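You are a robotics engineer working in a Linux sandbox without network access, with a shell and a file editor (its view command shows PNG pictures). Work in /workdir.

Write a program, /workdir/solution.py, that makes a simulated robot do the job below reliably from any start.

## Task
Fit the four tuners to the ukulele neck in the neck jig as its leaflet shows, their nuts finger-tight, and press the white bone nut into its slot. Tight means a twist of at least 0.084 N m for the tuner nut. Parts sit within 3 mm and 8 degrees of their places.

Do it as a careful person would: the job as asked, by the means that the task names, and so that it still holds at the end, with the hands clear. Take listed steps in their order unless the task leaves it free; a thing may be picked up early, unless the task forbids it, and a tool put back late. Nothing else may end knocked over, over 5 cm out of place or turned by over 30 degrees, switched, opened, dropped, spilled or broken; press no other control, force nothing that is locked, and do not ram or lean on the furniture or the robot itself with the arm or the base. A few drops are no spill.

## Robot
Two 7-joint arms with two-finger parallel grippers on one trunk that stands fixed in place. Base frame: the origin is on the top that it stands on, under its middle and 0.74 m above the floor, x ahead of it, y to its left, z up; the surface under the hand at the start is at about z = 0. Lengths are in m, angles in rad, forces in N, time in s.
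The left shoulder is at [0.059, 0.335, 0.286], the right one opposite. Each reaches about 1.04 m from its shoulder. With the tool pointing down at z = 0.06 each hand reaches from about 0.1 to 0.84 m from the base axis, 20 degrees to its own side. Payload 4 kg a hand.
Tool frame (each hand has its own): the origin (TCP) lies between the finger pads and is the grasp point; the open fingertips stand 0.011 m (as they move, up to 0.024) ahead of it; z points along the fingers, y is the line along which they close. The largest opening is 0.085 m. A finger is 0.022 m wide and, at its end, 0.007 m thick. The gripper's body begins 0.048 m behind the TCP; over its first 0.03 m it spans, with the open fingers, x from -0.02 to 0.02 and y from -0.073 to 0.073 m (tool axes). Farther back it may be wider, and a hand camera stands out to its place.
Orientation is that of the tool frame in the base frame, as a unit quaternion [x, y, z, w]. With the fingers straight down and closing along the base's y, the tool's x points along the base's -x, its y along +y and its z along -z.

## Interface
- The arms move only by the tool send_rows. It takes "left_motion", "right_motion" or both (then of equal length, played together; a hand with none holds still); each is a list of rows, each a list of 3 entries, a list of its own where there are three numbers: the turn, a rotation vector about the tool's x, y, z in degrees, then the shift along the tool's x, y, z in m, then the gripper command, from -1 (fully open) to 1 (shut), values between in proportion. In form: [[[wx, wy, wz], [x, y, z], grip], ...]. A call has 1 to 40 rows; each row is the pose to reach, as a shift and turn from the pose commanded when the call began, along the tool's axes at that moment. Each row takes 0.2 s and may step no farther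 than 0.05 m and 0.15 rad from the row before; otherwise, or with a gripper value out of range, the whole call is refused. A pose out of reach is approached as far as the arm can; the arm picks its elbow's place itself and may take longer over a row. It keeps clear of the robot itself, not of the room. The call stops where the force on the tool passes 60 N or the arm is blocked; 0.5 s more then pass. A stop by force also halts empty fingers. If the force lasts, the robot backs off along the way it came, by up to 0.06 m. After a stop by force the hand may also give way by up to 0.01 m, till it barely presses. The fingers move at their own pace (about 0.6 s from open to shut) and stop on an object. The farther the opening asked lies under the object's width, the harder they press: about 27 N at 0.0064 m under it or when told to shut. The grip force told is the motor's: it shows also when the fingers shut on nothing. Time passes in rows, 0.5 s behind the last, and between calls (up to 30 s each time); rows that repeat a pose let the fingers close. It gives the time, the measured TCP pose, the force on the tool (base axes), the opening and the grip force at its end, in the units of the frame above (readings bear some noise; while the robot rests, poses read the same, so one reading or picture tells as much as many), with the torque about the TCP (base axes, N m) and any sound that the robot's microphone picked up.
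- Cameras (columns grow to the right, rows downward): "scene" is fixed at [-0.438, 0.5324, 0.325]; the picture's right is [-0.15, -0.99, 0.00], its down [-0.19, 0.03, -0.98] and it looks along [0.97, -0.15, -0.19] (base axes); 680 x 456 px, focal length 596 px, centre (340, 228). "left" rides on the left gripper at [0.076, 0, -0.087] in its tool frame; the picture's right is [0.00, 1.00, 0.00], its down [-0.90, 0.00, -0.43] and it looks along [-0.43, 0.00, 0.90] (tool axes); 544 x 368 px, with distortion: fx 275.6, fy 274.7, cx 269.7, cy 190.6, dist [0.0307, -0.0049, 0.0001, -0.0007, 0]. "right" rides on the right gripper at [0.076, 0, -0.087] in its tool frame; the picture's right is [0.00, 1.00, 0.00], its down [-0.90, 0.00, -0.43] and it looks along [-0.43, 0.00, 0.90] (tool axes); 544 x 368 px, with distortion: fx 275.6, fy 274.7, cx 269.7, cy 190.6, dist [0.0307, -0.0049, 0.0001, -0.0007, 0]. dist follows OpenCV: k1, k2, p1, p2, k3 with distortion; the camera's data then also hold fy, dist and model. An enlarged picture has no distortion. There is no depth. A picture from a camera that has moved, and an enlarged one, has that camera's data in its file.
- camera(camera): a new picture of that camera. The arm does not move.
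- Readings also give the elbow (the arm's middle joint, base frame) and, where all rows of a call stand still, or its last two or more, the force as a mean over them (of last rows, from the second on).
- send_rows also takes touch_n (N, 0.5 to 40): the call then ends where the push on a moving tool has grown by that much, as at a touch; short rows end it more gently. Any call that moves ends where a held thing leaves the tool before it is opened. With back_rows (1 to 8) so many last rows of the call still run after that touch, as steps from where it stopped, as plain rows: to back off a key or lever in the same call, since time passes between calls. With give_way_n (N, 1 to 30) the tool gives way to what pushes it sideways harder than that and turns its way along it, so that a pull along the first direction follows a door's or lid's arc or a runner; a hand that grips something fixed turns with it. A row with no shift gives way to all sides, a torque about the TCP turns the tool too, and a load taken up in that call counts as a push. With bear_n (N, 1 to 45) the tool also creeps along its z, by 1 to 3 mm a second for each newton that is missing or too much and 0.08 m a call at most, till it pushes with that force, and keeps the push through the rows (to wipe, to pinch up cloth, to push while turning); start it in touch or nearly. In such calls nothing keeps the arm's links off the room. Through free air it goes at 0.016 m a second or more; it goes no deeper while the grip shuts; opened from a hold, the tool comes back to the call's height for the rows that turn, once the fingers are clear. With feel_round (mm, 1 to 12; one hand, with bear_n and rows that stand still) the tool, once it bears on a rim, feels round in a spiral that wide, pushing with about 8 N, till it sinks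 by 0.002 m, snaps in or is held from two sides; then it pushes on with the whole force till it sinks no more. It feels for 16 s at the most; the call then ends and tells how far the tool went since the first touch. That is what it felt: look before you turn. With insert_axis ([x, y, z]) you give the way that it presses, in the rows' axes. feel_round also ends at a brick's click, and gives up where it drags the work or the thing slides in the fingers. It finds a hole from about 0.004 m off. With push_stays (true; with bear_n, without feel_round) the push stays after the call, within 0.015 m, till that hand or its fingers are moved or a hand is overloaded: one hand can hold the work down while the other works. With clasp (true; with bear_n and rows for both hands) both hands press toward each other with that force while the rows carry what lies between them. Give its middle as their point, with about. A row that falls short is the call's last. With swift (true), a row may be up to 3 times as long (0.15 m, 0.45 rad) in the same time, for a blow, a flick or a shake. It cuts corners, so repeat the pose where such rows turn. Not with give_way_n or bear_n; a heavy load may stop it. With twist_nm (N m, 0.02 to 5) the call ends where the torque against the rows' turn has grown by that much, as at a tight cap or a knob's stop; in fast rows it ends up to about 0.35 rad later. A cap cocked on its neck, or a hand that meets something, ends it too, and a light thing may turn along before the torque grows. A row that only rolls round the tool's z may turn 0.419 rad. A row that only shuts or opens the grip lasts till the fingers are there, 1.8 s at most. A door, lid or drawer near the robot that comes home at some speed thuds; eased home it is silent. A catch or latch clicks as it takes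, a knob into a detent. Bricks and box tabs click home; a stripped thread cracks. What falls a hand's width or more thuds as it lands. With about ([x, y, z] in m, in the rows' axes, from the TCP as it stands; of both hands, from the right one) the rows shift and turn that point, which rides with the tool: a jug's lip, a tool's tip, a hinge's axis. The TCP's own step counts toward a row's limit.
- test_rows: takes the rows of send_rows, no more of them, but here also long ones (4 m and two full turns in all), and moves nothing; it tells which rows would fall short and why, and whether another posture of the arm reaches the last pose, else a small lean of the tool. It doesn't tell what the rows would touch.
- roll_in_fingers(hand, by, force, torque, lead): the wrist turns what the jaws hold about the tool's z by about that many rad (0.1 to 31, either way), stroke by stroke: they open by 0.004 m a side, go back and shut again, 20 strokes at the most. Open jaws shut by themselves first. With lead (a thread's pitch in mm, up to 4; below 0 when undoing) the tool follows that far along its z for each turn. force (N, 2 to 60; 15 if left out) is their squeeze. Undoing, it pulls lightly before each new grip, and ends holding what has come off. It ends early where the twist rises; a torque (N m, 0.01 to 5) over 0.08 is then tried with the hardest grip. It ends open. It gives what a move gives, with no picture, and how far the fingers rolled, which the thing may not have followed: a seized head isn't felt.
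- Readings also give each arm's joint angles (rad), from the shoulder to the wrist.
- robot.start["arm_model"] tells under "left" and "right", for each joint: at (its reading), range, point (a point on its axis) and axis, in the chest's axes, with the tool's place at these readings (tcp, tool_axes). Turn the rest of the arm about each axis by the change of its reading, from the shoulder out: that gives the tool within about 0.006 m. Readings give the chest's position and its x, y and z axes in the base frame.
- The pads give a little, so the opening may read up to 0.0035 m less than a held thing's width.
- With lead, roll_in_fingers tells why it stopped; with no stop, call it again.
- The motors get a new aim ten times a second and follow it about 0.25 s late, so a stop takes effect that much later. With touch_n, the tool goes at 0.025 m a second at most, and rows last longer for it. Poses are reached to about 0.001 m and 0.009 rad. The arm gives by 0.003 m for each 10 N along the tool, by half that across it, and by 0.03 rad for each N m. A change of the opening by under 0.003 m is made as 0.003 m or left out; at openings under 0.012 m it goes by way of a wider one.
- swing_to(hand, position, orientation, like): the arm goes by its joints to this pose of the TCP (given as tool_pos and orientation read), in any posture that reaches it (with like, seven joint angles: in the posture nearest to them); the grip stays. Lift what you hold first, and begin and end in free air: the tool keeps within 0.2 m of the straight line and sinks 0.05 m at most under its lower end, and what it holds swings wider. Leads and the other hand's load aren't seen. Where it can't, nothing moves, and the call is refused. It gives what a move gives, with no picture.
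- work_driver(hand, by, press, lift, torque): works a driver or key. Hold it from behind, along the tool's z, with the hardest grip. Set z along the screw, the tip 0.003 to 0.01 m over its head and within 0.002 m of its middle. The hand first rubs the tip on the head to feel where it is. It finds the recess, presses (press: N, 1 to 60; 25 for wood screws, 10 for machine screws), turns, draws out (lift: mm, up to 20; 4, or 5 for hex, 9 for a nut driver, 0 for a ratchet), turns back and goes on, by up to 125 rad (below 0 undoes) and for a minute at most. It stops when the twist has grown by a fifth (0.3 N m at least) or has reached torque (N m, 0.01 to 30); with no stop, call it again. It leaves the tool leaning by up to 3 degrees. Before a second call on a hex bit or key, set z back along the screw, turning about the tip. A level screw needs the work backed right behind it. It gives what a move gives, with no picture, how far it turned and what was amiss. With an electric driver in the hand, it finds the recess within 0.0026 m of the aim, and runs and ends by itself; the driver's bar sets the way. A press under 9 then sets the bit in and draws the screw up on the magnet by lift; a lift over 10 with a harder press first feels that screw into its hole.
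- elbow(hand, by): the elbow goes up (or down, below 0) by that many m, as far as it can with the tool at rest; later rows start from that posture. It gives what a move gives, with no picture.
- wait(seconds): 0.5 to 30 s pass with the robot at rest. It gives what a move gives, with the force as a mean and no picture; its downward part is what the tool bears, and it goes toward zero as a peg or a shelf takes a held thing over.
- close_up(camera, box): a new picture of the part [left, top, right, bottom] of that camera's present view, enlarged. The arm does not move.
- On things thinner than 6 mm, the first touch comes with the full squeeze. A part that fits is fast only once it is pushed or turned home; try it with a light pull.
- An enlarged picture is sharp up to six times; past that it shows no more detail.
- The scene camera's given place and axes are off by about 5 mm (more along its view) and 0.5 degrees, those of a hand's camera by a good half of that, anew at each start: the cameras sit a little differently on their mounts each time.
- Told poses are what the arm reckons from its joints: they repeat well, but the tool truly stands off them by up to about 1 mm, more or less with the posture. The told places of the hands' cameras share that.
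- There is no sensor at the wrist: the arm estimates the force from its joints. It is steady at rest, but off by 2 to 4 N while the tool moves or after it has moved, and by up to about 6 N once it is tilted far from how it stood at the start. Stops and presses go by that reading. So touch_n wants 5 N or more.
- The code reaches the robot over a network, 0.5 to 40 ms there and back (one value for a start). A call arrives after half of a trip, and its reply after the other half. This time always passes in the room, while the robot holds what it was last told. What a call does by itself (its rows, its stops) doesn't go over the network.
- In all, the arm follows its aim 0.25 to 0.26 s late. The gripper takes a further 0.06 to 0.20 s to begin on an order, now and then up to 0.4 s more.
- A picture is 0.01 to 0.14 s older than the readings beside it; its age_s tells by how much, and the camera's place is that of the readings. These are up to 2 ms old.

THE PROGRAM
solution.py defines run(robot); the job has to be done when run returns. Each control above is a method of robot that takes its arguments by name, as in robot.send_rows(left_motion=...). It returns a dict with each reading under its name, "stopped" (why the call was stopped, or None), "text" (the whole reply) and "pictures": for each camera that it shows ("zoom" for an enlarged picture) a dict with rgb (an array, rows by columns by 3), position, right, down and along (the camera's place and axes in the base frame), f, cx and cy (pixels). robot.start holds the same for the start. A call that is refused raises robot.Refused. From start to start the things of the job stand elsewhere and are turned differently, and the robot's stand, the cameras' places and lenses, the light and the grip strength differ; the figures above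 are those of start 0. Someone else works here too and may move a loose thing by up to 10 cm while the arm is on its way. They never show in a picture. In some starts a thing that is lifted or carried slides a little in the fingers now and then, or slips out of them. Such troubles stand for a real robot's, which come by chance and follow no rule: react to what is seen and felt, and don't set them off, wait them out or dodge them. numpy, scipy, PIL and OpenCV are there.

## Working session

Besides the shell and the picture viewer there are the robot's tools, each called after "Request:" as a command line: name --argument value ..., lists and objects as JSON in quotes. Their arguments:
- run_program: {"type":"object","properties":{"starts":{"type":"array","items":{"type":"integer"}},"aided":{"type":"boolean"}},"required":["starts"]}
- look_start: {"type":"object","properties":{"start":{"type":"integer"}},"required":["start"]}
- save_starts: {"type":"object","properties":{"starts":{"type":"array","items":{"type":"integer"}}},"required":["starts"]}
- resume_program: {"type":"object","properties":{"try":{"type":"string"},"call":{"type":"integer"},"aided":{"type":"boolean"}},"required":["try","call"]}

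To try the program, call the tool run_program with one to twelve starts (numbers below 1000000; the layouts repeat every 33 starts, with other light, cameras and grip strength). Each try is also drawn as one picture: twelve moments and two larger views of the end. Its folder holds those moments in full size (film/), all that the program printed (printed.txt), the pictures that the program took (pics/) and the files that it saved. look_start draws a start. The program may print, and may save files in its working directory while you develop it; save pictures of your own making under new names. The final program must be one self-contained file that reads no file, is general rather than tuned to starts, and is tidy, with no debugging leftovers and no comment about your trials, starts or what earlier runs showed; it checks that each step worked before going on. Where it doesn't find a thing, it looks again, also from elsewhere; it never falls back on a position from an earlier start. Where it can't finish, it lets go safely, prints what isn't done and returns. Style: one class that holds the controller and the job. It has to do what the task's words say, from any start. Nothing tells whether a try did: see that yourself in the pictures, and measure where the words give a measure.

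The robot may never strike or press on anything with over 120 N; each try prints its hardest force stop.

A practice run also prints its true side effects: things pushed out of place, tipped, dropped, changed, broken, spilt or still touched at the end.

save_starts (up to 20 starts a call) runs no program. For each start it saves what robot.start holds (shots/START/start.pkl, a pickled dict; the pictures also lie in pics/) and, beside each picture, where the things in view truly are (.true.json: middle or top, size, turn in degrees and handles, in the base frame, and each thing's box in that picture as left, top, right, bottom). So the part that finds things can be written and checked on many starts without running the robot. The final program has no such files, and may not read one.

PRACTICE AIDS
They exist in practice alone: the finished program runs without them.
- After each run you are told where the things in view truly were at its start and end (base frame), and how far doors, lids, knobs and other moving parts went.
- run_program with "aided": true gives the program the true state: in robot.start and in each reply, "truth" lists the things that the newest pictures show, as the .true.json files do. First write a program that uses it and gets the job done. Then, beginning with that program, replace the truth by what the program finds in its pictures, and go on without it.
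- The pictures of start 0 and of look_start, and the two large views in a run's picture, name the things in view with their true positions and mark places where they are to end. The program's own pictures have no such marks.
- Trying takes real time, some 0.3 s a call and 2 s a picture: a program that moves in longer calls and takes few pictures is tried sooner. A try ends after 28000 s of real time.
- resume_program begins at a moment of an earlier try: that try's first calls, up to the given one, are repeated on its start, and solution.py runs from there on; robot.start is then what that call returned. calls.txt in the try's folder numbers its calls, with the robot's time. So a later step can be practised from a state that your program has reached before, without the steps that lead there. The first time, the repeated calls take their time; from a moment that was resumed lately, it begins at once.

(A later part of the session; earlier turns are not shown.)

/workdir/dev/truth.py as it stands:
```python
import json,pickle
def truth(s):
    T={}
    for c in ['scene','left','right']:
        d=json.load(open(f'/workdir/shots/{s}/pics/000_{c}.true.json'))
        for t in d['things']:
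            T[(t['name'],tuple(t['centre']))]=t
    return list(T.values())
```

```bash
cd /workdir; ls; ls dev dev/src runs; wc -l dev/src/*.py; cat dev/build.py dev/devwrap.py dev/util.py dev/m2.py
```

```text
dev
pics
runs
shots
solution.py
start0
dev:
base.py
build.py
cal0.py
cal1.py
core0.py
devwrap.py
e1.py
e2.py
e3.py
geo1.py
geo2.py
geo3.py
m.png
m1.py
m2.py
mont.py
mount6left.npy
mount6right.npy
mountL6.npy
s1.py
s2.py
s3.py
sheet0.png
sheet1.png
sheet2.png
sol.py
src
table.py
truth.py
util.py
v0.py
w0.py
w1.py

dev/src:
a_vision.py
b_control.py
c_fetch.py
d_job.py

runs:
002_start1
004_start6
005_start6
006_start6
007_start0
007_start24
007_start5
007_start6
008_start1
008_start10
008_start14
008_start23
008_start24
008_start28
008_start5
008_start9
  355 dev/src/a_vision.py
  314 dev/src/b_control.py
  215 dev/src/c_fetch.py
   30 dev/src/d_job.py
  914 total
"""build.py final | build.py dev MAIN.py [state.pkl]"""
import sys,glob,base64,re,json
sys.path.insert(0,'/workdir/dev')
src=''.join(open(f).read() for f in sorted(glob.glob('/workdir/dev/src/*.py')))
open('/workdir/dev/sol.py','w').write(src)
if sys.argv[1]=='lib': sys.exit()
if sys.argv[1]=='dev':
    state,call0='',0
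    if len(sys.argv)>3:
        state=base64.b64encode(open(sys.argv[3],'rb').read()).decode(); call0=int(re.search(r'state(\d+)',sys.argv[3]).group(1))
    main=open(sys.argv[2]).read()
    src+='\nSTATE=%r\nCALL0=%d\n'%(state,call0)+open('/workdir/dev/devwrap.py').read()
    if 'TRUTH' in main:
        from truth import truth
        import pickle
        T={}
        for s in range(33):
            st=pickle.load(open(f'/workdir/shots/{s}/start.pkl','rb'))
            T[s]=(st['left_tool_pos']+st['right_tool_pos'],[(t['name'],t['centre'],t['yaw'],t['tilt']) for t in truth(s)])
        src+='\nTRUTH=%r\n'%T
    src+=main
open('/workdir/solution.py','w').write(src)


# ======================= development wrapper (never in the final file)
import pickle, time, base64, traceback, json
np.set_printoptions(suppress=True, linewidth=200, precision=4)
LOG = open('log.txt', 'w')
def log(*a):
    print(*a, file=LOG); LOG.flush()
class Spy:
    def __init__(s, robot):
        s._r = robot; s.start = robot.start; s.Refused = robot.Refused; s.n = CALL0
    def __getattr__(s, name):
        f = getattr(s._r, name)
        def g(**k):
            s.n += 1
            try: o = f(**k)
            except Exception as e:
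                log('#%d %s REFUSED %s' % (s.n, name, e)); raise
            if name == 'close_up': return o
            h = k.get('hand') or ('left' if 'left_motion' in k else 'right')
            if name == 'wait': h = getattr(s, 'h', 'left')
            s.h = h
            extra = {a: b for a, b in k.items() if a not in ('hand', 'left_motion', 'right_motion', 'position', 'orientation', 'like')}
            if h + '_tool_pos' in o:
                known = ('time', 'left_', 'right_', 'chest', 'truth')
                rest = ' / '.join(l for l in o['text'].split('\n') if l.strip() and not l.startswith(known) and 'joints allow' not in l)
                log('#%d t%.1f %s %s n%d %s p%s F%s T%s w%.4f f%.0f q%s %s' % (s.n, o['time'], name[:5], h[0], len(k.get(h + '_motion', [])), extra or '', o[h + '_tool_pos'], o[h + '_contact_force'], o[h + '_wrist_torque'] if extra else '', o[h + '_width'], o[h + '_finger_force'], np.round(o[h + '_joint angles'], 2).tolist(), rest[:400]))
            else: log('#%d %s %s' % (s.n, name, o['text'][:600]))
            return o
        return g
class Dev(UkuleleFitter):
    def snap(s, hand, *box):
        v = UkuleleFitter.snap(s, hand, *box)
        names = [f.name for f in traceback.extract_stack() if f.name not in ('snap', 'look', '<lambda>', '<listcomp>')]
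        name = 'v%04d_%s' % (s.robot.n, names[-1])
        d = dict(v.__dict__); d['rgb'] = cv2.imencode('.png', v.rgb.astype(np.uint8)[:, :, ::-1])[1]; d['hand'] = hand
        pickle.dump(d, open(name + '.pkl', 'wb')); log('#%d picture %s' % (s.robot.n, name))
        return v
    def pinpoint(s, hand, thing):
        before = thing.pose.copy(); ok = UkuleleFitter.pinpoint(s, hand, thing); log('pinpoint', thing.name, ok, before, thing.pose); return ok
    def look_further(s):
        UkuleleFitter.look_further(s); log('known', [(t.name, round(t.score, 2), np.round(t.pose[:2], 3).tolist()) for t in s.known])
    def grasp(s, way):
        log('grasp', way.hand, way.thing.name, 'cost %.1f' % way.cost, way.grasp[0], 'z axis', way.grasp[1][:, 2]); ok = UkuleleFitter.grasp(s, way); log('grasped', ok); return ok
    def save(s, tag):
        d = {k: v for k, v in s.__dict__.items() if k != 'robot'}
        d['now'] = {k: v for k, v in d['now'].items() if k not in ('pictures', 'truth')}
        pickle.dump(d, open('state%04d.pkl' % s.robot.n, 'wb')); log('== state', s.robot.n, tag)
def make(robot):
    spy = Spy(robot)
    if STATE:
        d = Dev.__new__(Dev); d.__dict__.update(pickle.loads(base64.b64decode(STATE))); d.robot = spy
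        return d
    return Dev(spy)
import sys,pickle,glob,os,time,re
sys.path.insert(0,'/workdir/dev')
os.system('python3 /workdir/dev/build.py lib')
from sol import *
from truth import truth
np.set_printoptions(suppress=True,linewidth=200,precision=4)
def load(f):
    d=pickle.load(open(f,'rb')); d['rgb']=cv2.imdecode(d['rgb'],1)[:,:,::-1].astype(np.float32); d['name']=f.split('runs/')[-1][:-4]
    return SimpleNamespace(**d)
def state(f):
    u=UkuleleFitter.__new__(UkuleleFitter); u.__dict__.update(pickle.load(open(f,'rb'))); return u
def fresh(s):
    return UkuleleFitter(SimpleNamespace(start=pickle.load(open(f'/workdir/shots/{s}/start.pkl','rb'))))
def show(v,outs=(),k=1.0,text=None,mask=False,gain=1.0):
    im=cv2.resize(np.clip(v.rgb*gain,0,255).astype(np.uint8)[:,:,::-1],None,fx=k,fy=k,interpolation=cv2.INTER_CUBIC if k>=1 else cv2.INTER_AREA)
    if mask:
        u,w=np.meshgrid(np.arange(4,v.size[0]-4,5),np.arange(4,v.size[1]-4,5)); px=np.stack([u,w],-1)
        for p in px[~visible(v,unproject(v,px,0.))]: cv2.circle(im,(int(p[0]*k),int(p[1]*k)),0,(0,0,255),-1)
    for n,E in enumerate(outs):
        for p in project(v,E[:,:3]):
            if np.all(np.abs(p)<1e4): cv2.circle(im,tuple(np.round((p+0.5)*k-0.5).astype(int).tolist()),0 if k<1.3 else 1,[(0,255,0),(255,255,0),(255,0,255),(0,0,255)][n%4],-1)
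    cv2.putText(im,text if text is not None else getattr(v,'name',''),(3,13),0,0.42,(0,255,255),1)
    return im
def sheet(ims,cols,out='/workdir/dev/m.png'):
    h=max(i.shape[0] for i in ims); w=max(i.shape[1] for i in ims); rows=(len(ims)+cols-1)//cols
    W=np.zeros((rows*h,cols*w,3),np.uint8)
    for k,i in enumerate(ims): W[k//cols*h:k//cols*h+i.shape[0],k%cols*w:k%cols*w+i.shape[1]]=i
    cv2.imwrite(out,W)
if __name__=='__main__':
    sheet([show(load(f),k=float(sys.argv[2])) for f in sys.argv[3:]],int(sys.argv[1]))
def run(robot):
    d = make(robot)
    d.find_jig(); d.calibrate('left'); log('jig', d.jig)
    for _ in range(3): d.look_further()
    d.save('surveyed')
    for x, y in POSTS:
        d.fit_tuner(x, y); d.save('tuner')
```

```bash
cd /workdir; cat dev/src/a_vision.py
```

```text
"""Fit four tuners, their washers and nuts, and the bone nut to a ukulele neck.

Parts are found by matching their outlines in the pictures of the hand cameras.
Each camera is calibrated on the jig, and every part is measured again in the
fingers, right above its place, before it is put in.
"""
import itertools
from types import SimpleNamespace

import cv2
import numpy as np
from scipy import ndimage, optimize
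from scipy.spatial.transform import Rotation

MM = 0.001
UP = np.array([0.0, 0.0, 1.0])
HANDS = ("left", "right")


# ---------------------------------------------------------------- geometry

def turn(vector):
    return Rotation.from_rotvec(vector).as_matrix()


def turn_of(matrix):
    return Rotation.from_matrix(matrix).as_rotvec()


def wrap(angle, period=2 * np.pi):
    return (angle + period / 2) % period - period / 2


def heading(angle):
    return np.array([np.cos(angle), np.sin(angle), 0.0])


def bearing(vector):
    return np.arctan2(vector[1], vector[0])


def gap(a, b):
    """Level distance between two points."""
    return np.hypot(a[0] - b[0], a[1] - b[1])


def tool_down(yaw, lean=0.0):
    """Fingers down and the camera looking toward yaw; they lean that way by lean."""
    return turn(UP * yaw) @ turn([0, -lean, 0]) @ np.diag([-1.0, 1.0, -1.0])


def fingertip(width):
    """How far the fingertips stand ahead of the TCP at this opening."""
    return np.sqrt(0.05715 ** 2 - (width / 2 - 0.006) ** 2) - 0.03295


def attitude(pose):
    """A pose is x, y, z, yaw and perhaps two tilts about the base's x and y."""
    level = turn(UP * pose[3])
    return turn([pose[4], pose[5], 0]) @ level if len(pose) > 4 else level


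def spot(pose, *local_mm):
    """A point of a thing, given in mm in its own frame."""
    return pose[:3] + attitude(pose) @ np.array(local_mm) * MM


def carried(outline, position, axes):
    return np.hstack([outline[:, :3] @ axes.T + position, outline[:, 3:] @ axes.T])


def placed(outline, pose):
    return carried(outline, pose[:3], attitude(pose))


def silhouette(edges, up, depth, view):
    """The outline of a thing's top, taken down to its foot where the camera sees its side."""
    facing = np.sum(np.cross(edges[:, 3:], up) * (view.eye - edges[:, :3]), 1) > 0
    return edges - np.outer(facing, np.r_[depth * up, 0, 0, 0])


# An outline has a point and a tangent in each row; its thing lies to the left.

def path(corners, z, step, inset=0.0, closed=True):
    corners = np.array(corners, float)
    rows = []
    for a, b in list(zip(corners, np.roll(corners, -1, 0)))[:None if closed else -1]:
        length = np.linalg.norm(b - a)
        along = (b - a) / length
        for s in np.linspace(inset, length - inset, max(2, round(length / step))):
            rows.append([*(a + s * along) * MM, z * MM, *along, 0])
    return np.array(rows)


def box(x, y, length, width, z, step, inset=0.0, hole=False):
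    corners = [(x + i * length / 2, y + j * width / 2)
               for i, j in ((-1, -1), (1, -1), (1, 1), (-1, 1))]
    return path(corners[::-1] if hole else corners, z, step, inset)


def circle(x, y, radius, z, count, hole=False):
    a = np.arange(count) * 2 * np.pi / count
    sense = -1 if hole else 1
    return np.stack([(x + radius * np.cos(a)) * MM, (y + radius * np.sin(a)) * MM,
                     np.full(count, z * MM), -sense * np.sin(a), sense * np.cos(a), 0 * a], 1)


# ---------------------------------------------------------------- the kit
# Sizes in mm. Each thing's origin is on its underside. The jig and the neck
# have theirs amid the four posts, with x toward the heel.

POSTS = [(-24, -20), (-24, 20), (24, -20), (24, 20)]
JIG = np.vstack([path([(69, 40), (69, 62), (-70, 62), (-70, -62), (69, -62), (69, -40),
                       (320, -40), (320, 40)], 12, 6, 3)]
                + [box(x, y, 23, 21, 15, 6, 3, hole=True) for x, y in POSTS])
PLATE = np.vstack([box(0, 0, 88, 72, 15, 2.5, 2)]
                  + [box(x, y, 23, 21, 15, 2.5, 3, hole=True) for x, y in POSTS])
HEAD_CORNERS = [(66, 18), (48, 33), (-52, 37), (-60.5, 18), (-66, 0),
                (-60.5, -18), (-52, -37), (48, -33), (66, -18)]
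HEAD_RIM = path(HEAD_CORNERS, 12, 2.5, 1.5, closed=False)
HEAD = np.vstack([HEAD_RIM] + [circle(x, y, 4.6, 12, 20, hole=True) for x, y in POSTS])
NECK = np.vstack([HEAD_RIM, path([(66, -18), (310, -23), (310, 23), (66, 18)], 20, 3, closed=False)])
RACK = box(0, 0, 160, 36, 6, 3, 2)
RACK_RIBS = np.vstack([box(x, 0, 6, 24, 14, 1.5) for x in (-60, -20, 20, 60)])
TUNER = np.vstack([box(0, 0, 18.6, 20.6, 10, 1.5, 2), box(28, 0, 11.4, 16.4, 8, 1.5, 2),
                   path([(12, -1.7), (21, -1.7)], 6, 1.5, closed=False),
                   path([(21, 1.7), (12, 1.7)], 6, 1.5, closed=False)])
POST_TOP = circle(0, 0, 2.3, 42, 24)
NUT = np.vstack([path([7.5 * heading(a)[:2] for a in np.radians(np.arange(0, 360, 60))], 6, 1, 0.8),
                 circle(0, 0, 4.22, 6, 26, hole=True)])
WASHER = np.vstack([circle(0, 0, 8, 2, 48), circle(0, 0, 4.25, 2, 26, hole=True)])
BONE = np.vstack([box(0, 0, 5.8, 35.8, 10, 1.2, 0.8),
                  path([(2.9, 17.9), (-2.9, 17.9)], 10, 0.4, 0.8, closed=False),
                  path([(-2.9, -17.9), (2.9, -17.9)], 10, 0.4, 0.8, closed=False)])

# Weights of red, green and blue that make a material stand out from the rest.
PALE = np.array([-0.7, 0.0, 1.0])
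PINE = np.array([0.0, 1.0, -0.3])
PLY = np.array([0.0, 0.0, 1.0])
ORANGE = np.array([1.6, -0.8, -0.3])
BRASS = np.array([0.0, 1.0, -1.0])


def kind(outline, material, period, score, width, hold, turns):
    """How to know a part and how to take it.

    It looks the same every period degrees, and is sure from this score on. It is
    width wide between the pads, the fingertips come to its point hold, and the
    hand may be turned against it by any of turns.
    """
    return SimpleNamespace(outline=outline, material=material, period=np.radians(period), score=score,
                           width=width * MM, hold=np.array(hold) * MM, turns=np.radians(turns))


KINDS = {"tuner": kind(TUNER, PALE, 360, 0.62, 22, (0, 0, 4), (0, 180)),
         "neck": kind(HEAD, ORANGE, 360, 0.62, 36, (95, 0, 4), (0,)),
         "washer": kind(WASHER, BRASS, 10, 0.45, 16, (0, 0, 0), range(0, 360, 15)),
         "nut": kind(NUT, PALE, 60, 0.8, 13, (0, 0, 1), range(0, 360, 60)),
         "bone nut": kind(BONE, PALE, 180, 0.84, 6, (0, 0, 5), (90, 270))}


# ---------------------------------------------------------------- vision

FRAME = np.array([544, 368])        # size of a hand camera's picture
FOCUS = 275.0                       # and its focal length, roughly


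def camera_axes(picture):
    return np.array([picture["right"], picture["down"], picture["along"]]).T


def mounted(view, mount):
    """The view with its camera at this place and with these axes in the tool's frame."""
    view.eye, view.axes = view.tcp + view.tool @ mount[0], view.tool @ mount[1]
    return view


def project(view, points):
    c = (points - view.eye) @ view.axes
    return view.centre + view.f * c[..., :2] / np.maximum(c[..., 2:], 1e-3)


def unproject(view, pixels, z):
    flat = (np.asarray(pixels, float) - view.centre) / view.f
    ray = np.concatenate([flat, np.ones_like(flat[..., :1])], -1) @ view.axes.T
    return view.eye + ray * (z - view.eye[2]) / np.minimum(ray[..., 2:], -1e-3)


def visible(view, points):
    """Which points are in the picture and not behind a finger."""
    pixels = project(view, points)
    seen = np.all((pixels > 2) & (pixels < np.array(view.size) - 3), -1)
    eye = (view.eye - view.tcp) @ view.tool
    ray = (points - view.eye) @ view.tool + 1e-9
    inner, tip = view.width / 2, fingertip(view.width)
    for x, y0, y1, z0, z1 in ((0.012, inner + 0.0008, inner + 0.009, tip - 0.04, tip + 0.001),
                              (0.009, inner + 0.007, inner + 0.022, tip - 0.04, tip - 0.004),
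                              (0.02, min(inner, 0.012 + inner / 2), inner + 0.06, -0.07, tip - 0.03)):
        for side in (-1, 1):
            a = (np.array([-x, side * y0, z0]) - eye) / ray
            b = (np.array([x, side * y1, z1]) - eye) / ray
            enter, leave = np.minimum(a, b).max(-1), np.maximum(a, b).min(-1)
            seen &= (enter > leave) | (enter > 1)
    return seen


def from_above(view, centre, z, half, step):
    """The log colours of a level square as seen from straight above."""
    ticks = np.arange(-half, half + 1) * step
    x, y = np.meshgrid(centre[0] + ticks, centre[1] + ticks)
    points = np.stack([x, y, np.full_like(x, z)], -1)
    pixels = project(view, points).astype(np.float32)
    shrink = step * view.f / np.linalg.norm(points[half, half] - view.eye)
    smooth = cv2.GaussianBlur(view.rgb, (0, 0), max(0.5, 0.4 * shrink))
    colours = cv2.remap(smooth, pixels[..., 0], pixels[..., 1], cv2.INTER_LINEAR,
                        borderMode=cv2.BORDER_REPLICATE)
    return np.log(colours + 10), points, visible(view, points)


def search(view, outline, material, centre, radius, yaws, step, count=1, contrast=0.025):
    """The best level poses of an outline near centre, as (score, pose); 1 is a full score."""
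    level = centre[2] + np.median(outline[:, 2])
    shapes = []
    for yaw in yaws:
        edges = placed(outline, np.array([*centre[:3], yaw]))
        flat = unproject(view, project(view, edges[:, :3]), level) if radius < 0.1 else edges
        shapes.append((np.rint((flat[:, :2] - centre[:2]) / step).astype(int), edges[:, 3:5]))
    arm = max(np.abs(cells).max() for cells, _ in shapes)
    span = int(np.ceil(radius / step))
    colours, _, seen = from_above(view, centre, level, span + arm, step)
    shade = (colours @ material).astype(np.float32)
    slope = np.stack([ndimage.gaussian_filter(shade, 1.0, order=o) for o in ((0, 1), (1, 0))], -1)
    slope /= np.sqrt(np.sum(slope ** 2, -1, keepdims=True) + contrast ** 2)
    slope *= ndimage.binary_erosion(seen)[..., None]
    scores, turns = np.full((2, 2 * span + 1, 2 * span + 1), -1.0)
    for yaw, (cells, tangents) in zip(yaws, shapes):
        (x0, y0), (x1, y1) = cells.min(0), cells.max(0)
        stencil = np.zeros((y1 - y0 + 1, x1 - x0 + 1, 2), np.float32)
        np.add.at(stencil, (cells[:, 1] - y0, cells[:, 0] - x0), tangents[:, ::-1] * [-1, 1])
        part = slope[arm + y0:arm + y1 + 2 * span + 1, arm + x0:arm + x1 + 2 * span + 1]
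        match = cv2.matchTemplate(np.ascontiguousarray(part), stencil, cv2.TM_CCORR) / len(cells)
        turns[match > scores], scores = yaw, np.maximum(scores, match)
    found = []
    for _ in range(count):
        _, score, _, (i, j) = cv2.minMaxLoc(scores)
        found.append((score, np.array([centre[0] + (i - span) * step,
                                       centre[1] + (j - span) * step, centre[2], turns[j, i]])))
        cv2.circle(scores, (i, j), int(0.012 / step), -1.0, -1)
    return found


def brass_spots(view, centre, radius):
    """Rough poses of the washers near centre, known by their colour."""
    step = 0.0007
    colours, points, seen = from_above(view, centre, centre[2], int(radius / step), step)
    usual = np.median(np.log(view.rgb[::4, ::4] + 10) @ BRASS)
    labels, count = ndimage.label(ndimage.binary_fill_holes(seen & (colours @ BRASS > usual + 0.6)))
    spots = [points[labels == k] for k in 1 + np.flatnonzero(np.bincount(labels.ravel())[1:] > 120)]
    return [np.r_[s.mean(0), 0] for s in spots if np.ptp(s, axis=0).max() < 0.024]


def edge_points(view, edges, material, reach):
    """Where the picture's edge lies across each outline point, and how clear it is."""
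    pixels = project(view, edges[:, :3])
    along = project(view, edges[:, :3] + 1e-4 * edges[:, 3:]) - pixels
    along /= np.linalg.norm(along, axis=1, keepdims=True) + 1e-12
    outward = along[:, ::-1] * [-1, 1]
    offsets = np.arange(-reach - 3, reach + 3.1, 0.5)
    profile = 0
    for k in range(-2, 3):
        at = ((pixels + k * along)[:, None] + outward[:, None] * offsets[:, None]).astype(np.float32)
        profile = profile + cv2.remap(view.rgb, at[..., 0], at[..., 1], cv2.INTER_LINEAR,
                                      borderMode=cv2.BORDER_REPLICATE) / 5
    shade = (profile / (profile.mean(1, keepdims=True) + 10)) @ material
    fall = -2 * ndimage.gaussian_filter1d(shade, 1.8, axis=1, order=1)[:, 5:-5]
    rows, peak = np.arange(len(edges)), np.argmax(fall[:, 1:-1], 1) + 1
    a, b, c = (fall[rows, peak + k] for k in (-1, 0, 1))
    offset = offsets[peak + 5] + 0.25 * np.clip((a - c) / np.minimum(a - 2 * b + c, -1e-9), -2, 2)
    clear = np.clip((b - 0.008) / 0.025, 0, 1) * (b >= a) * (b >= c)
    return pixels + outward * offset[:, None], outward, clear * visible(view, edges[:, :3])


def fit(views, shape, guess, spread, material, reaches=(6, 3, 2), start=None):
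    """Refine guess till shape(values, view) lies on the edges of the pictures.

    Gives the values and the share of the visible outline that has an edge.
    """
    guess, spread = np.array(guess, float), np.array(spread, float)
    values = guess if start is None else start
    for reach in reaches:
        found = [edge_points(v, shape(values, v), material, reach) for v in views]
        clear = np.concatenate([f[2] for f in found])

        def misses(trial):
            return np.concatenate([np.sum((project(v, shape(trial, v)[:, :3]) - at) * outward, 1)
                                   for v, (at, outward, _) in zip(views, found)])

        miss = misses(values)
        jacobian = np.stack([(misses(values + 0.001 * d) - miss) * 1000 for d in np.diag(spread)], 1)
        step = np.zeros(len(values))
        for k in range(8):
            weight = clear / (1 + ((miss + jacobian @ step) / max(0.6, reach / 1.5 ** k)) ** 2)
            step = -np.linalg.solve(jacobian.T @ (jacobian * weight[:, None]) + np.eye(len(step)),
                                    jacobian.T @ (weight * miss) + (values - guess) / spread)
        values = values + step * spread
    shown = sum(visible(v, shape(values, v)[:, :3]).sum() for v in views)
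    near = np.abs(miss + jacobian @ step) < 1.5
    return values, np.sum(clear * near) / max(shown, 0.3 * len(clear))


def fit_pose(views, outline, guess, spread, material, reaches=(6, 3, 2)):
    return fit(views, lambda pose, _: placed(outline, pose), guess, spread, material, reaches)


def fit_washer(views, rough):
    """A washer's pose, however it leans, and the share of its outline that is seen."""
    def shape(values, view):
        axes = turn([*values[3:], 0])
        return silhouette(carried(WASHER, values[:3] - MM * axes[:, 2], axes), axes[:, 2], 2 * MM, view)

    tilts = [(0, 0)] + [0.8 * heading(a)[:2] for a in np.radians(np.arange(0, 360, 45))]
    values, share = max((fit(views, shape, [*rough[:3], *tilt], [0.004] * 3 + [0.3] * 2, BRASS, (14, 8, 4, 2))
                         for tilt in tilts), key=lambda found: found[1])
    return np.r_[values[:3] - MM * UP, 0, values[3:]], share


def fit_mount(views, seen, told):
    """The camera's mount and the jig's pose that explain pictures of the pocket plate.

    seen holds the plate's pose in each view, as that view's camera was placed so far.
    """
    def mount(values):
        return told[0] + values[:3], turn(values[3:6]) @ told[1]

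    def jig(values):
        return np.array([values[6], values[7], 0.0, values[8]])

    def shape(values, view):
        # A camera off its place sees the same as one on it would of a moved plate.
        offset, axes = mount(values)
        back = view.axes @ (view.tool @ axes).T
        edges = placed(PLATE, jig(values))
        return np.hstack([(edges[:, :3] - view.tcp - view.tool @ offset) @ back.T + view.eye,
                          edges[:, 3:] @ back.T])

    def misses(values):
        pixels = [project(v, shape(values, v)[::6, :3]) - project(v, placed(PLATE, pose)[::6, :3])
                  for v, pose in zip(views, seen)]
        return np.r_[np.ravel(pixels), (values - guess) / spread]

    guess = np.r_[np.zeros(6), np.mean(seen, 0)[[0, 1, 3]]]
    spread = np.array([0.004] * 3 + [0.008] * 3 + [0.02, 0.02, 0.1])
    start = optimize.least_squares(misses, guess, x_scale=spread).x
    values, share = fit(views, shape, guess, spread, PLY, (5, 3, 2), start)
    return mount(values), jig(values), share
```

```bash
cd /workdir; cat dev/src/b_control.py
```

```text
# ---------------------------------------------------------------- the robot

CARRY = 0.092           # height of the TCP between places
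PARKED = 0.47           # height of the TCP of the idle hand
WRIST = 0.31            # from the TCP back to the middle of the wrist
TOUCH = 7.0             # N
# Where the table is looked over: x and y in the jig's frame (mm), and the camera's turn.
LOOKOUTS = [(50, 0, 0), (-140, 0, 0), (-330, 0, 0), (240, 0, 0), (120, -110, 1), (-70, -110, 1),
            (-260, -110, 1), (-330, 110, 0), (-140, 110, 1), (50, 110, 1)]
# Balls round the camera, the knuckles and the wrist: x, y, z in the tool's frame, and radius.
HAND_SHAPE = np.array([[0.08, 0, -0.1, 0.035], [0, 0.04, -0.06, 0.025], [0, -0.04, -0.06, 0.025],
                       [0, 0, -0.16, 0.045]])
# How the hand may lean to reach a part: about its closing line, and across it.
LEANS = [(lean, cant) for cant in (0, 0.09, -0.09) for lean in (0, 0.06, -0.06, 0.12, -0.12, 0.18, -0.18, 0.25, -0.25)]
LEANING = 0.25          # a washer that is tilted more than this has to be laid flat first


def above(position):
    return np.array([*position[:2], CARRY])


def crowding(points, tips, axes, width):
    """A cost for these points being in the way of open fingers that end at tips."""
    height = points[:, 2] - tips[2]
    x, y = np.abs((points - tips) @ axes[:, :2])[height > -0.001].T
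    outside = width / 2 + 0.012 + np.clip(height[height > -0.001] - 0.003, 0, 0.012)
    room = np.max([x - 0.011, y - outside, width / 2 - y], 0)
    return 2000 * max(0, 0.003 - room.min(initial=1))


class UkuleleFitter:
    """Drives the two arms and does the job, step by step."""

    def __init__(self, robot):
        self.robot, self.now = robot, robot.start
        self.arms = robot.start["arm_model"]
        self.chest = np.array(robot.start["chest position"])
        self.shoulder, self.aim, self.grip, self.told_mount = {}, {}, {}, {}
        for hand in HANDS:
            arm, picture = self.arms[hand], robot.start["pictures"][hand]
            tcp, tool = self.forward(hand, arm["at"])[:2]
            self.shoulder[hand] = self.chest + [*arm["point"][0][:2], 0]
            self.aim[hand], self.grip[hand] = (tcp, tool), -1.0
            self.told_mount[hand] = (tool.T @ (picture["position"] - tcp), tool.T @ camera_axes(picture))
        self.mount = dict(self.told_mount)
        self.active = None      # the hand that is down at work
        self.jig = None         # its pose as first seen
        self.jig_for = {}       # its pose as each calibrated hand reckons it
        self.known = []         # things seen lying about
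        self.lookouts = 0       # how many strips of the table were looked over
        self.rack = None        # the pose of the washers' rack
        self.fitted = []        # the parts that are in place

    # ------------------------------------------------------------ arms

    def pose(self, hand):
        return (np.array(self.now[hand + "_tool_pos"]),
                Rotation.from_quat(self.now[hand + "_orientation"]).as_matrix())

    def width(self, hand):
        return self.now[hand + "_width"]

    def forward(self, hand, joints):
        """The TCP, the tool's axes, and each joint's place and axis."""
        arm = self.arms[hand]
        axes, origin, points, hinges = np.eye(3), self.chest, [], []
        turns = turn(np.array(arm["axis"]) * (np.array(joints) - arm["at"])[:, None])
        for point, hinge, bend in zip(np.array(arm["point"]), arm["axis"], turns):
            points.append(origin + axes @ point)
            hinges.append(axes @ hinge)
            origin, axes = origin + axes @ (point - bend @ point), axes @ bend
        return (origin + axes @ arm["tcp"], axes @ np.array(arm["tool_axes"]).T,
                np.array(points), np.array(hinges))

    def joints_for(self, hand, position, axes):
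        """The joint angles that give this pose with the elbow straight up."""
        out = bearing(position - WRIST * axes[:, 2] - self.shoulder[hand])
        joints = np.array([out * self.arms[hand]["axis"][0][2], 0.6, 0, 1.6, 0, 0.9, 0])
        _, tool, _, hinges = self.forward(hand, joints)
        joints[6] = np.arctan2(np.cross(tool[:, 0], axes[:, 0]) @ hinges[6], tool[:, 0] @ axes[:, 0])
        free = [0, 1, 3, 4, 5, 6]
        for _ in range(30):
            tcp, tool, points, hinges = self.forward(hand, joints)
            miss = np.r_[position - tcp, 0.3 * turn_of(axes @ tool.T)]
            if np.abs(miss).max() < 5e-4:
                break
            jacobian = np.vstack([np.cross(hinges, tcp - points).T, 0.3 * hinges.T])[:, free]
            step = np.linalg.solve(jacobian.T @ jacobian + 1e-4 * np.eye(6), jacobian.T @ miss)
            joints[free] += np.clip(step, -0.4, 0.4)
        joints[6] = wrap(joints[6])
        return joints

    def order(self, hand, control, goal, arguments):
        """Give one order and keep track of the pose that the arm is then told to hold."""
        self.now = getattr(self.robot, control)(**arguments)
        position, axes = self.pose(hand)
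        off, twist = position - goal[0], turn_of(axes @ goal[1].T)
        if self.now["stopped"] or np.linalg.norm(off) > 0.002 or np.linalg.norm(twist) > 0.02:
            self.aim[hand] = (position, axes)
        else:
            self.aim[hand] = (goal[0] + 0.2 * off, turn(0.2 * twist) @ goal[1])
        return not self.now["stopped"]

    def play(self, hand, poses, **options):
        """Go through these poses, one to a row; false if the arm was stopped."""
        for first in range(0, len(poses), 40):
            (start, tool), part = self.aim[hand], poses[first:first + 40]
            rows = [[np.degrees(turn_of(tool.T @ axes)).round(6).tolist(),
                     (tool.T @ (position - start)).round(7).tolist(), self.grip[hand]]
                    for position, axes in part]
            if not self.order(hand, "send_rows", part[-1], {hand + "_motion": rows, **options}):
                return False
        return True

    def move(self, hand, position, axes=None, step=0.035, **options):
        start, tool = self.aim[hand]
        twist = np.zeros(3) if axes is None else turn_of(axes @ tool.T)
        count = int(max(np.linalg.norm(position - start) / step, np.linalg.norm(twist) / 0.12)) + 1
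        return self.play(hand, [(start + t * (position - start), turn(t * twist) @ tool)
                                for t in np.arange(1, count + 1) / count], **options)

    def rise(self, hand, height=CARRY, **options):
        position = self.aim[hand][0]
        if position[2] < height - 0.003:
            self.move(hand, np.array([*position[:2], height]), **options)

    def spread(self, hand, width):
        """Set the opening for the rows to come."""
        self.grip[hand] = float(np.clip(1 - width / 0.0425, -1, 1))

    def fingers(self, hand, width):
        self.spread(hand, width)
        self.play(hand, [self.aim[hand]])

    def joints(self, hand):
        return np.array(self.now[hand + "_joint angles"])

    def swing(self, hand, position, axes):
        """Go by the joints to a pose, with the elbow up; false if the arm didn't get there."""
        try:
            self.order(hand, "swing_to", (position, axes), {
                "hand": hand, "position": position.tolist(),
                "orientation": Rotation.from_matrix(axes).as_quat().tolist(),
                "like": self.joints_for(hand, position, axes).tolist()})
        except self.robot.Refused:
            return False
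        return self.is_at(hand, position, axes)

    def routes(self, hand, goal):
        """Lists of postures to pass on the way to goal, the clearest and shortest first."""
        now, shoulder = self.joints(hand), self.shoulder[hand]
        routes = [[]]
        for reach, height in ((0.34, CARRY + 0.01), (0.22, 0.15), (0.32, 0.36)):
            drawn_in = self.joints_for(hand, np.array([shoulder[0] + reach, shoulder[1], height]), tool_down(1))
            for rolls in ((now[6], now[6]), (goal[6], goal[6]), (now[6], goal[6])):
                routes.append([np.r_[end[0] + end[2] * self.arms[hand]["axis"][0][2], drawn_in[1:6], roll]
                               for end, roll in zip((now, goal), np.clip(rolls, -2.95, 2.95))])
        enough = min(0.025, *(self.clearance(*self.forward(hand, q)[:2]) - 0.005 for q in (now, goal)))

        def cost(route):
            legs = list(zip([now] + route, route + [goal]))
            room = min(self.clearance(*self.forward(hand, a + t * (b - a))[:2])
                       for a, b in legs for t in np.linspace(0, 1, 12))
            return 1000 * max(0, enough - room) + sum(np.abs(b - a).max() + 0.3 for a, b in legs)

        return sorted(routes, key=cost)

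    def sweep(self, hand, position, axes):
        self.rise(hand)
        goal = self.joints_for(hand, position, axes)
        for attempt in range(3):
            route = [self.forward(hand, q)[:2] for q in self.routes(hand, goal)[attempt]]
            if all(self.swing(hand, *pose) for pose in route + [(position, axes)]):
                return True
        return False

    def travel(self, hand, position, axes):
        """Go to a pose in free air, with the other hand out of the way; true if it got there."""
        if self.active != hand:
            self.park(HANDS[hand == "left"])
            self.active = hand
        return self.sweep(hand, position, axes)

    def is_at(self, hand, position, axes):
        tcp, tool = self.pose(hand)
        return np.linalg.norm(tcp - position) < 0.003 and np.linalg.norm(turn_of(tool @ axes.T)) < 0.03

    def park(self, hand):
        """Put a hand high up and to its own side, but short of the walls."""
        shoulder = self.shoulder[hand]
        spots = [np.array([*(shoulder + 0.38 * heading(a))[:2], PARKED])
                 for a in np.radians(np.arange(-45, 61, 15))]
        limit = max(0.3, self.on_jig(shoulder)[0]) + 0.01
        position = max(spots, key=lambda p: gap(p, spot(self.jig, -100, 0, 0))
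                       - 10 * max(0, -0.24 - self.on_jig(p)[1], self.on_jig(p)[0] - limit))
        outward = bearing(position - shoulder)
        axes = min((tool_down(outward + side) for side in (-0.8, 0.8)),
                   key=lambda a: abs(self.joints_for(hand, position, a)[6] - self.joints(hand)[6]))
        if not self.is_at(hand, position, axes):
            self.sweep(hand, position, axes)

    # ------------------------------------------------------------ choice of a posture

    def on_jig(self, point):
        """A point in the jig's frame."""
        return (point - self.jig[:3]) @ attitude(self.jig)

    def clearance(self, position, axes):
        """How far the hand keeps from the mast, the arms' feet, and the leaflets behind the work."""
        points = position + HAND_SHAPE[:, :3] @ axes.T
        leaflets = 0.185 + np.where(points[:, 2] < 0.3, 0.35 * points[:, 2], 0.18)
        mast = np.maximum(gap(points.T, self.chest) - 0.045, points[:, 2] - 0.2)
        room = np.min([mast, self.on_jig(points)[:, 1] + leaflets,
                       *(gap(points.T, foot) - 0.07 for foot in self.shoulder.values())], 0)
        return np.min(room - HAND_SHAPE[:, 3])

    def strain(self, hand, position, axes):
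        """How awkward a pose is for this arm; over 100 if it is out of reach."""
        stretch = np.linalg.norm(position - WRIST * axes[:, 2] - self.shoulder[hand])
        if not 0.252 < stretch < 0.726:
            return 200.0
        roll = abs(self.joints_for(hand, position, axes)[6])
        room = self.clearance(position, axes)
        return (150 * max(0, 0.28 - stretch, stretch - 0.68) + 100 * max(0, 0.03 - room)
                + (200 if roll > 3.0 else 10 * max(0, roll - 2.8)))

    def easiest(self, ways):
        """The way with the least cost; each has a hand, its poses and a cost of its own."""
        best, least = None, 100.0
        for way in sorted(ways, key=lambda w: w.cost):
            cost = way.cost + 3.0 * (way.hand != self.active)
            if cost < least and way.hand == self.active:
                cost += 0.3 * np.abs(self.joints_for(way.hand, *way.poses[0]) - self.joints(way.hand)).max()
            for position, axes in way.poses:
                cost += self.strain(way.hand, position, axes) if cost < least else 0
            if cost < least:
                best, least = way, cost
        return best

    # ------------------------------------------------------------ cameras

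    def view_of(self, hand, picture):
        offset, axes = self.told_mount[hand]
        tool = camera_axes(picture) @ axes.T
        view = SimpleNamespace(
            rgb=picture["rgb"].astype(np.float32), size=picture["rgb"].shape[1::-1],
            f=picture["f"], centre=np.array([picture["cx"], picture["cy"]]),
            tcp=picture["position"] - tool @ offset, tool=tool, width=self.width(hand))
        return mounted(view, self.mount[hand])

    def snap(self, hand, left, top, right, bottom):
        """An enlarged part of the hand's view, given in shares of the whole."""
        box_px = [float(v) for v in np.array([left, top, right, bottom]) * np.tile(FRAME, 2)]
        return self.view_of(hand, self.robot.close_up(camera=hand, box=box_px)["pictures"]["zoom"])

    def look(self, hand, point, radius):
        """A picture that just takes in this much round a point."""
        tcp, tool = self.pose(hand)
        offset, axes = self.mount[hand]
        ray = ((point - tcp) @ tool - offset) @ axes
        half = np.clip(FOCUS * radius * np.linalg.norm(ray) / ray[2] ** 2 / FRAME[1], 0.5 / 6, 0.5)
        middle = np.clip(0.5 + FOCUS * ray[:2] / ray[2] / FRAME, half, 1 - half)
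        return self.snap(hand, *(middle - half), *(middle + half))

    # ------------------------------------------------------------ finding things

    def find_jig(self):
        """Raise the hands and look about till the jig is seen."""
        for hand in HANDS:
            position, axes = self.aim[hand]
            self.rise(hand, 0.38)
            yaw = bearing(position - self.shoulder[hand])
            yaw += np.copysign(max(0.3, abs(wrap(-yaw))), wrap(-yaw))
            self.swing(hand, self.aim[hand][0], tool_down(yaw))
        best = (0.0, None)
        for lean, side in ((-0.4, 0), (0, 0), (-0.2, 1.2), (-0.2, -1.2)):
            for hand in HANDS:
                position, axes = self.aim[hand]
                leaning = tool_down(bearing(-axes[:, 0]) + side, lean)
                self.swing(hand, position + WRIST * (leaning[:, 2] - axes[:, 2]), leaning)
                view = self.snap(hand, 0, 0, 1, 1)
                self.swing(hand, position, axes)
                found = search(view, JIG, PINE, np.array([0.45, 0.15, 0]), 0.5,
                               np.radians(np.arange(0, 360, 3)), 0.004)
                best = max([best] + found, key=lambda f: f[0])
                if best[0] > 0.58:
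                    self.jig = best[1]
                    return
        if best[0] < 0.4:
            raise RuntimeError("the jig was not found")
        self.jig = best[1]

    def calibrate(self, hand):
        """Turn the hand above the jig's pockets to learn how its camera really sits."""
        middle = above(self.jig)
        outward = bearing(middle - self.shoulder[hand])
        yaws = sorted(outward + np.radians([55, 180, 305]), key=lambda a: abs(
            self.joints_for(hand, middle, tool_down(a))[6] - self.joints(hand)[6]))
        poses = [(middle, tool_down(yaw)) for yaw in yaws]
        poses.append((middle + 0.04 * poses[-1][1][:, 1], poses[-1][1]))
        views, seen = [], []
        self.spread(hand, 0.085)
        for position, axes in poses:
            self.travel(hand, position, axes)
            views.append(self.look(hand, spot(self.jig, 0, 0, 15), 0.075))
            rough = search(views[-1], JIG, PINE, self.jig, 0.04,
                           self.jig[3] + np.radians(np.arange(-6, 7, 1.5)), 0.001)[0][1]
            seen.append(fit_pose(views[-1:], PLATE, rough, [0.003, 0.003, 0.008, 0.03], PLY, (12, 6, 3, 2))[0])
        self.mount[hand], self.jig_for[hand], share = fit_mount(views, seen, self.told_mount[hand])
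        if share < 0.5:
            raise RuntimeError(f"the {hand} camera could not be set on the jig")
        self.jig = self.jig_for[hand]
```

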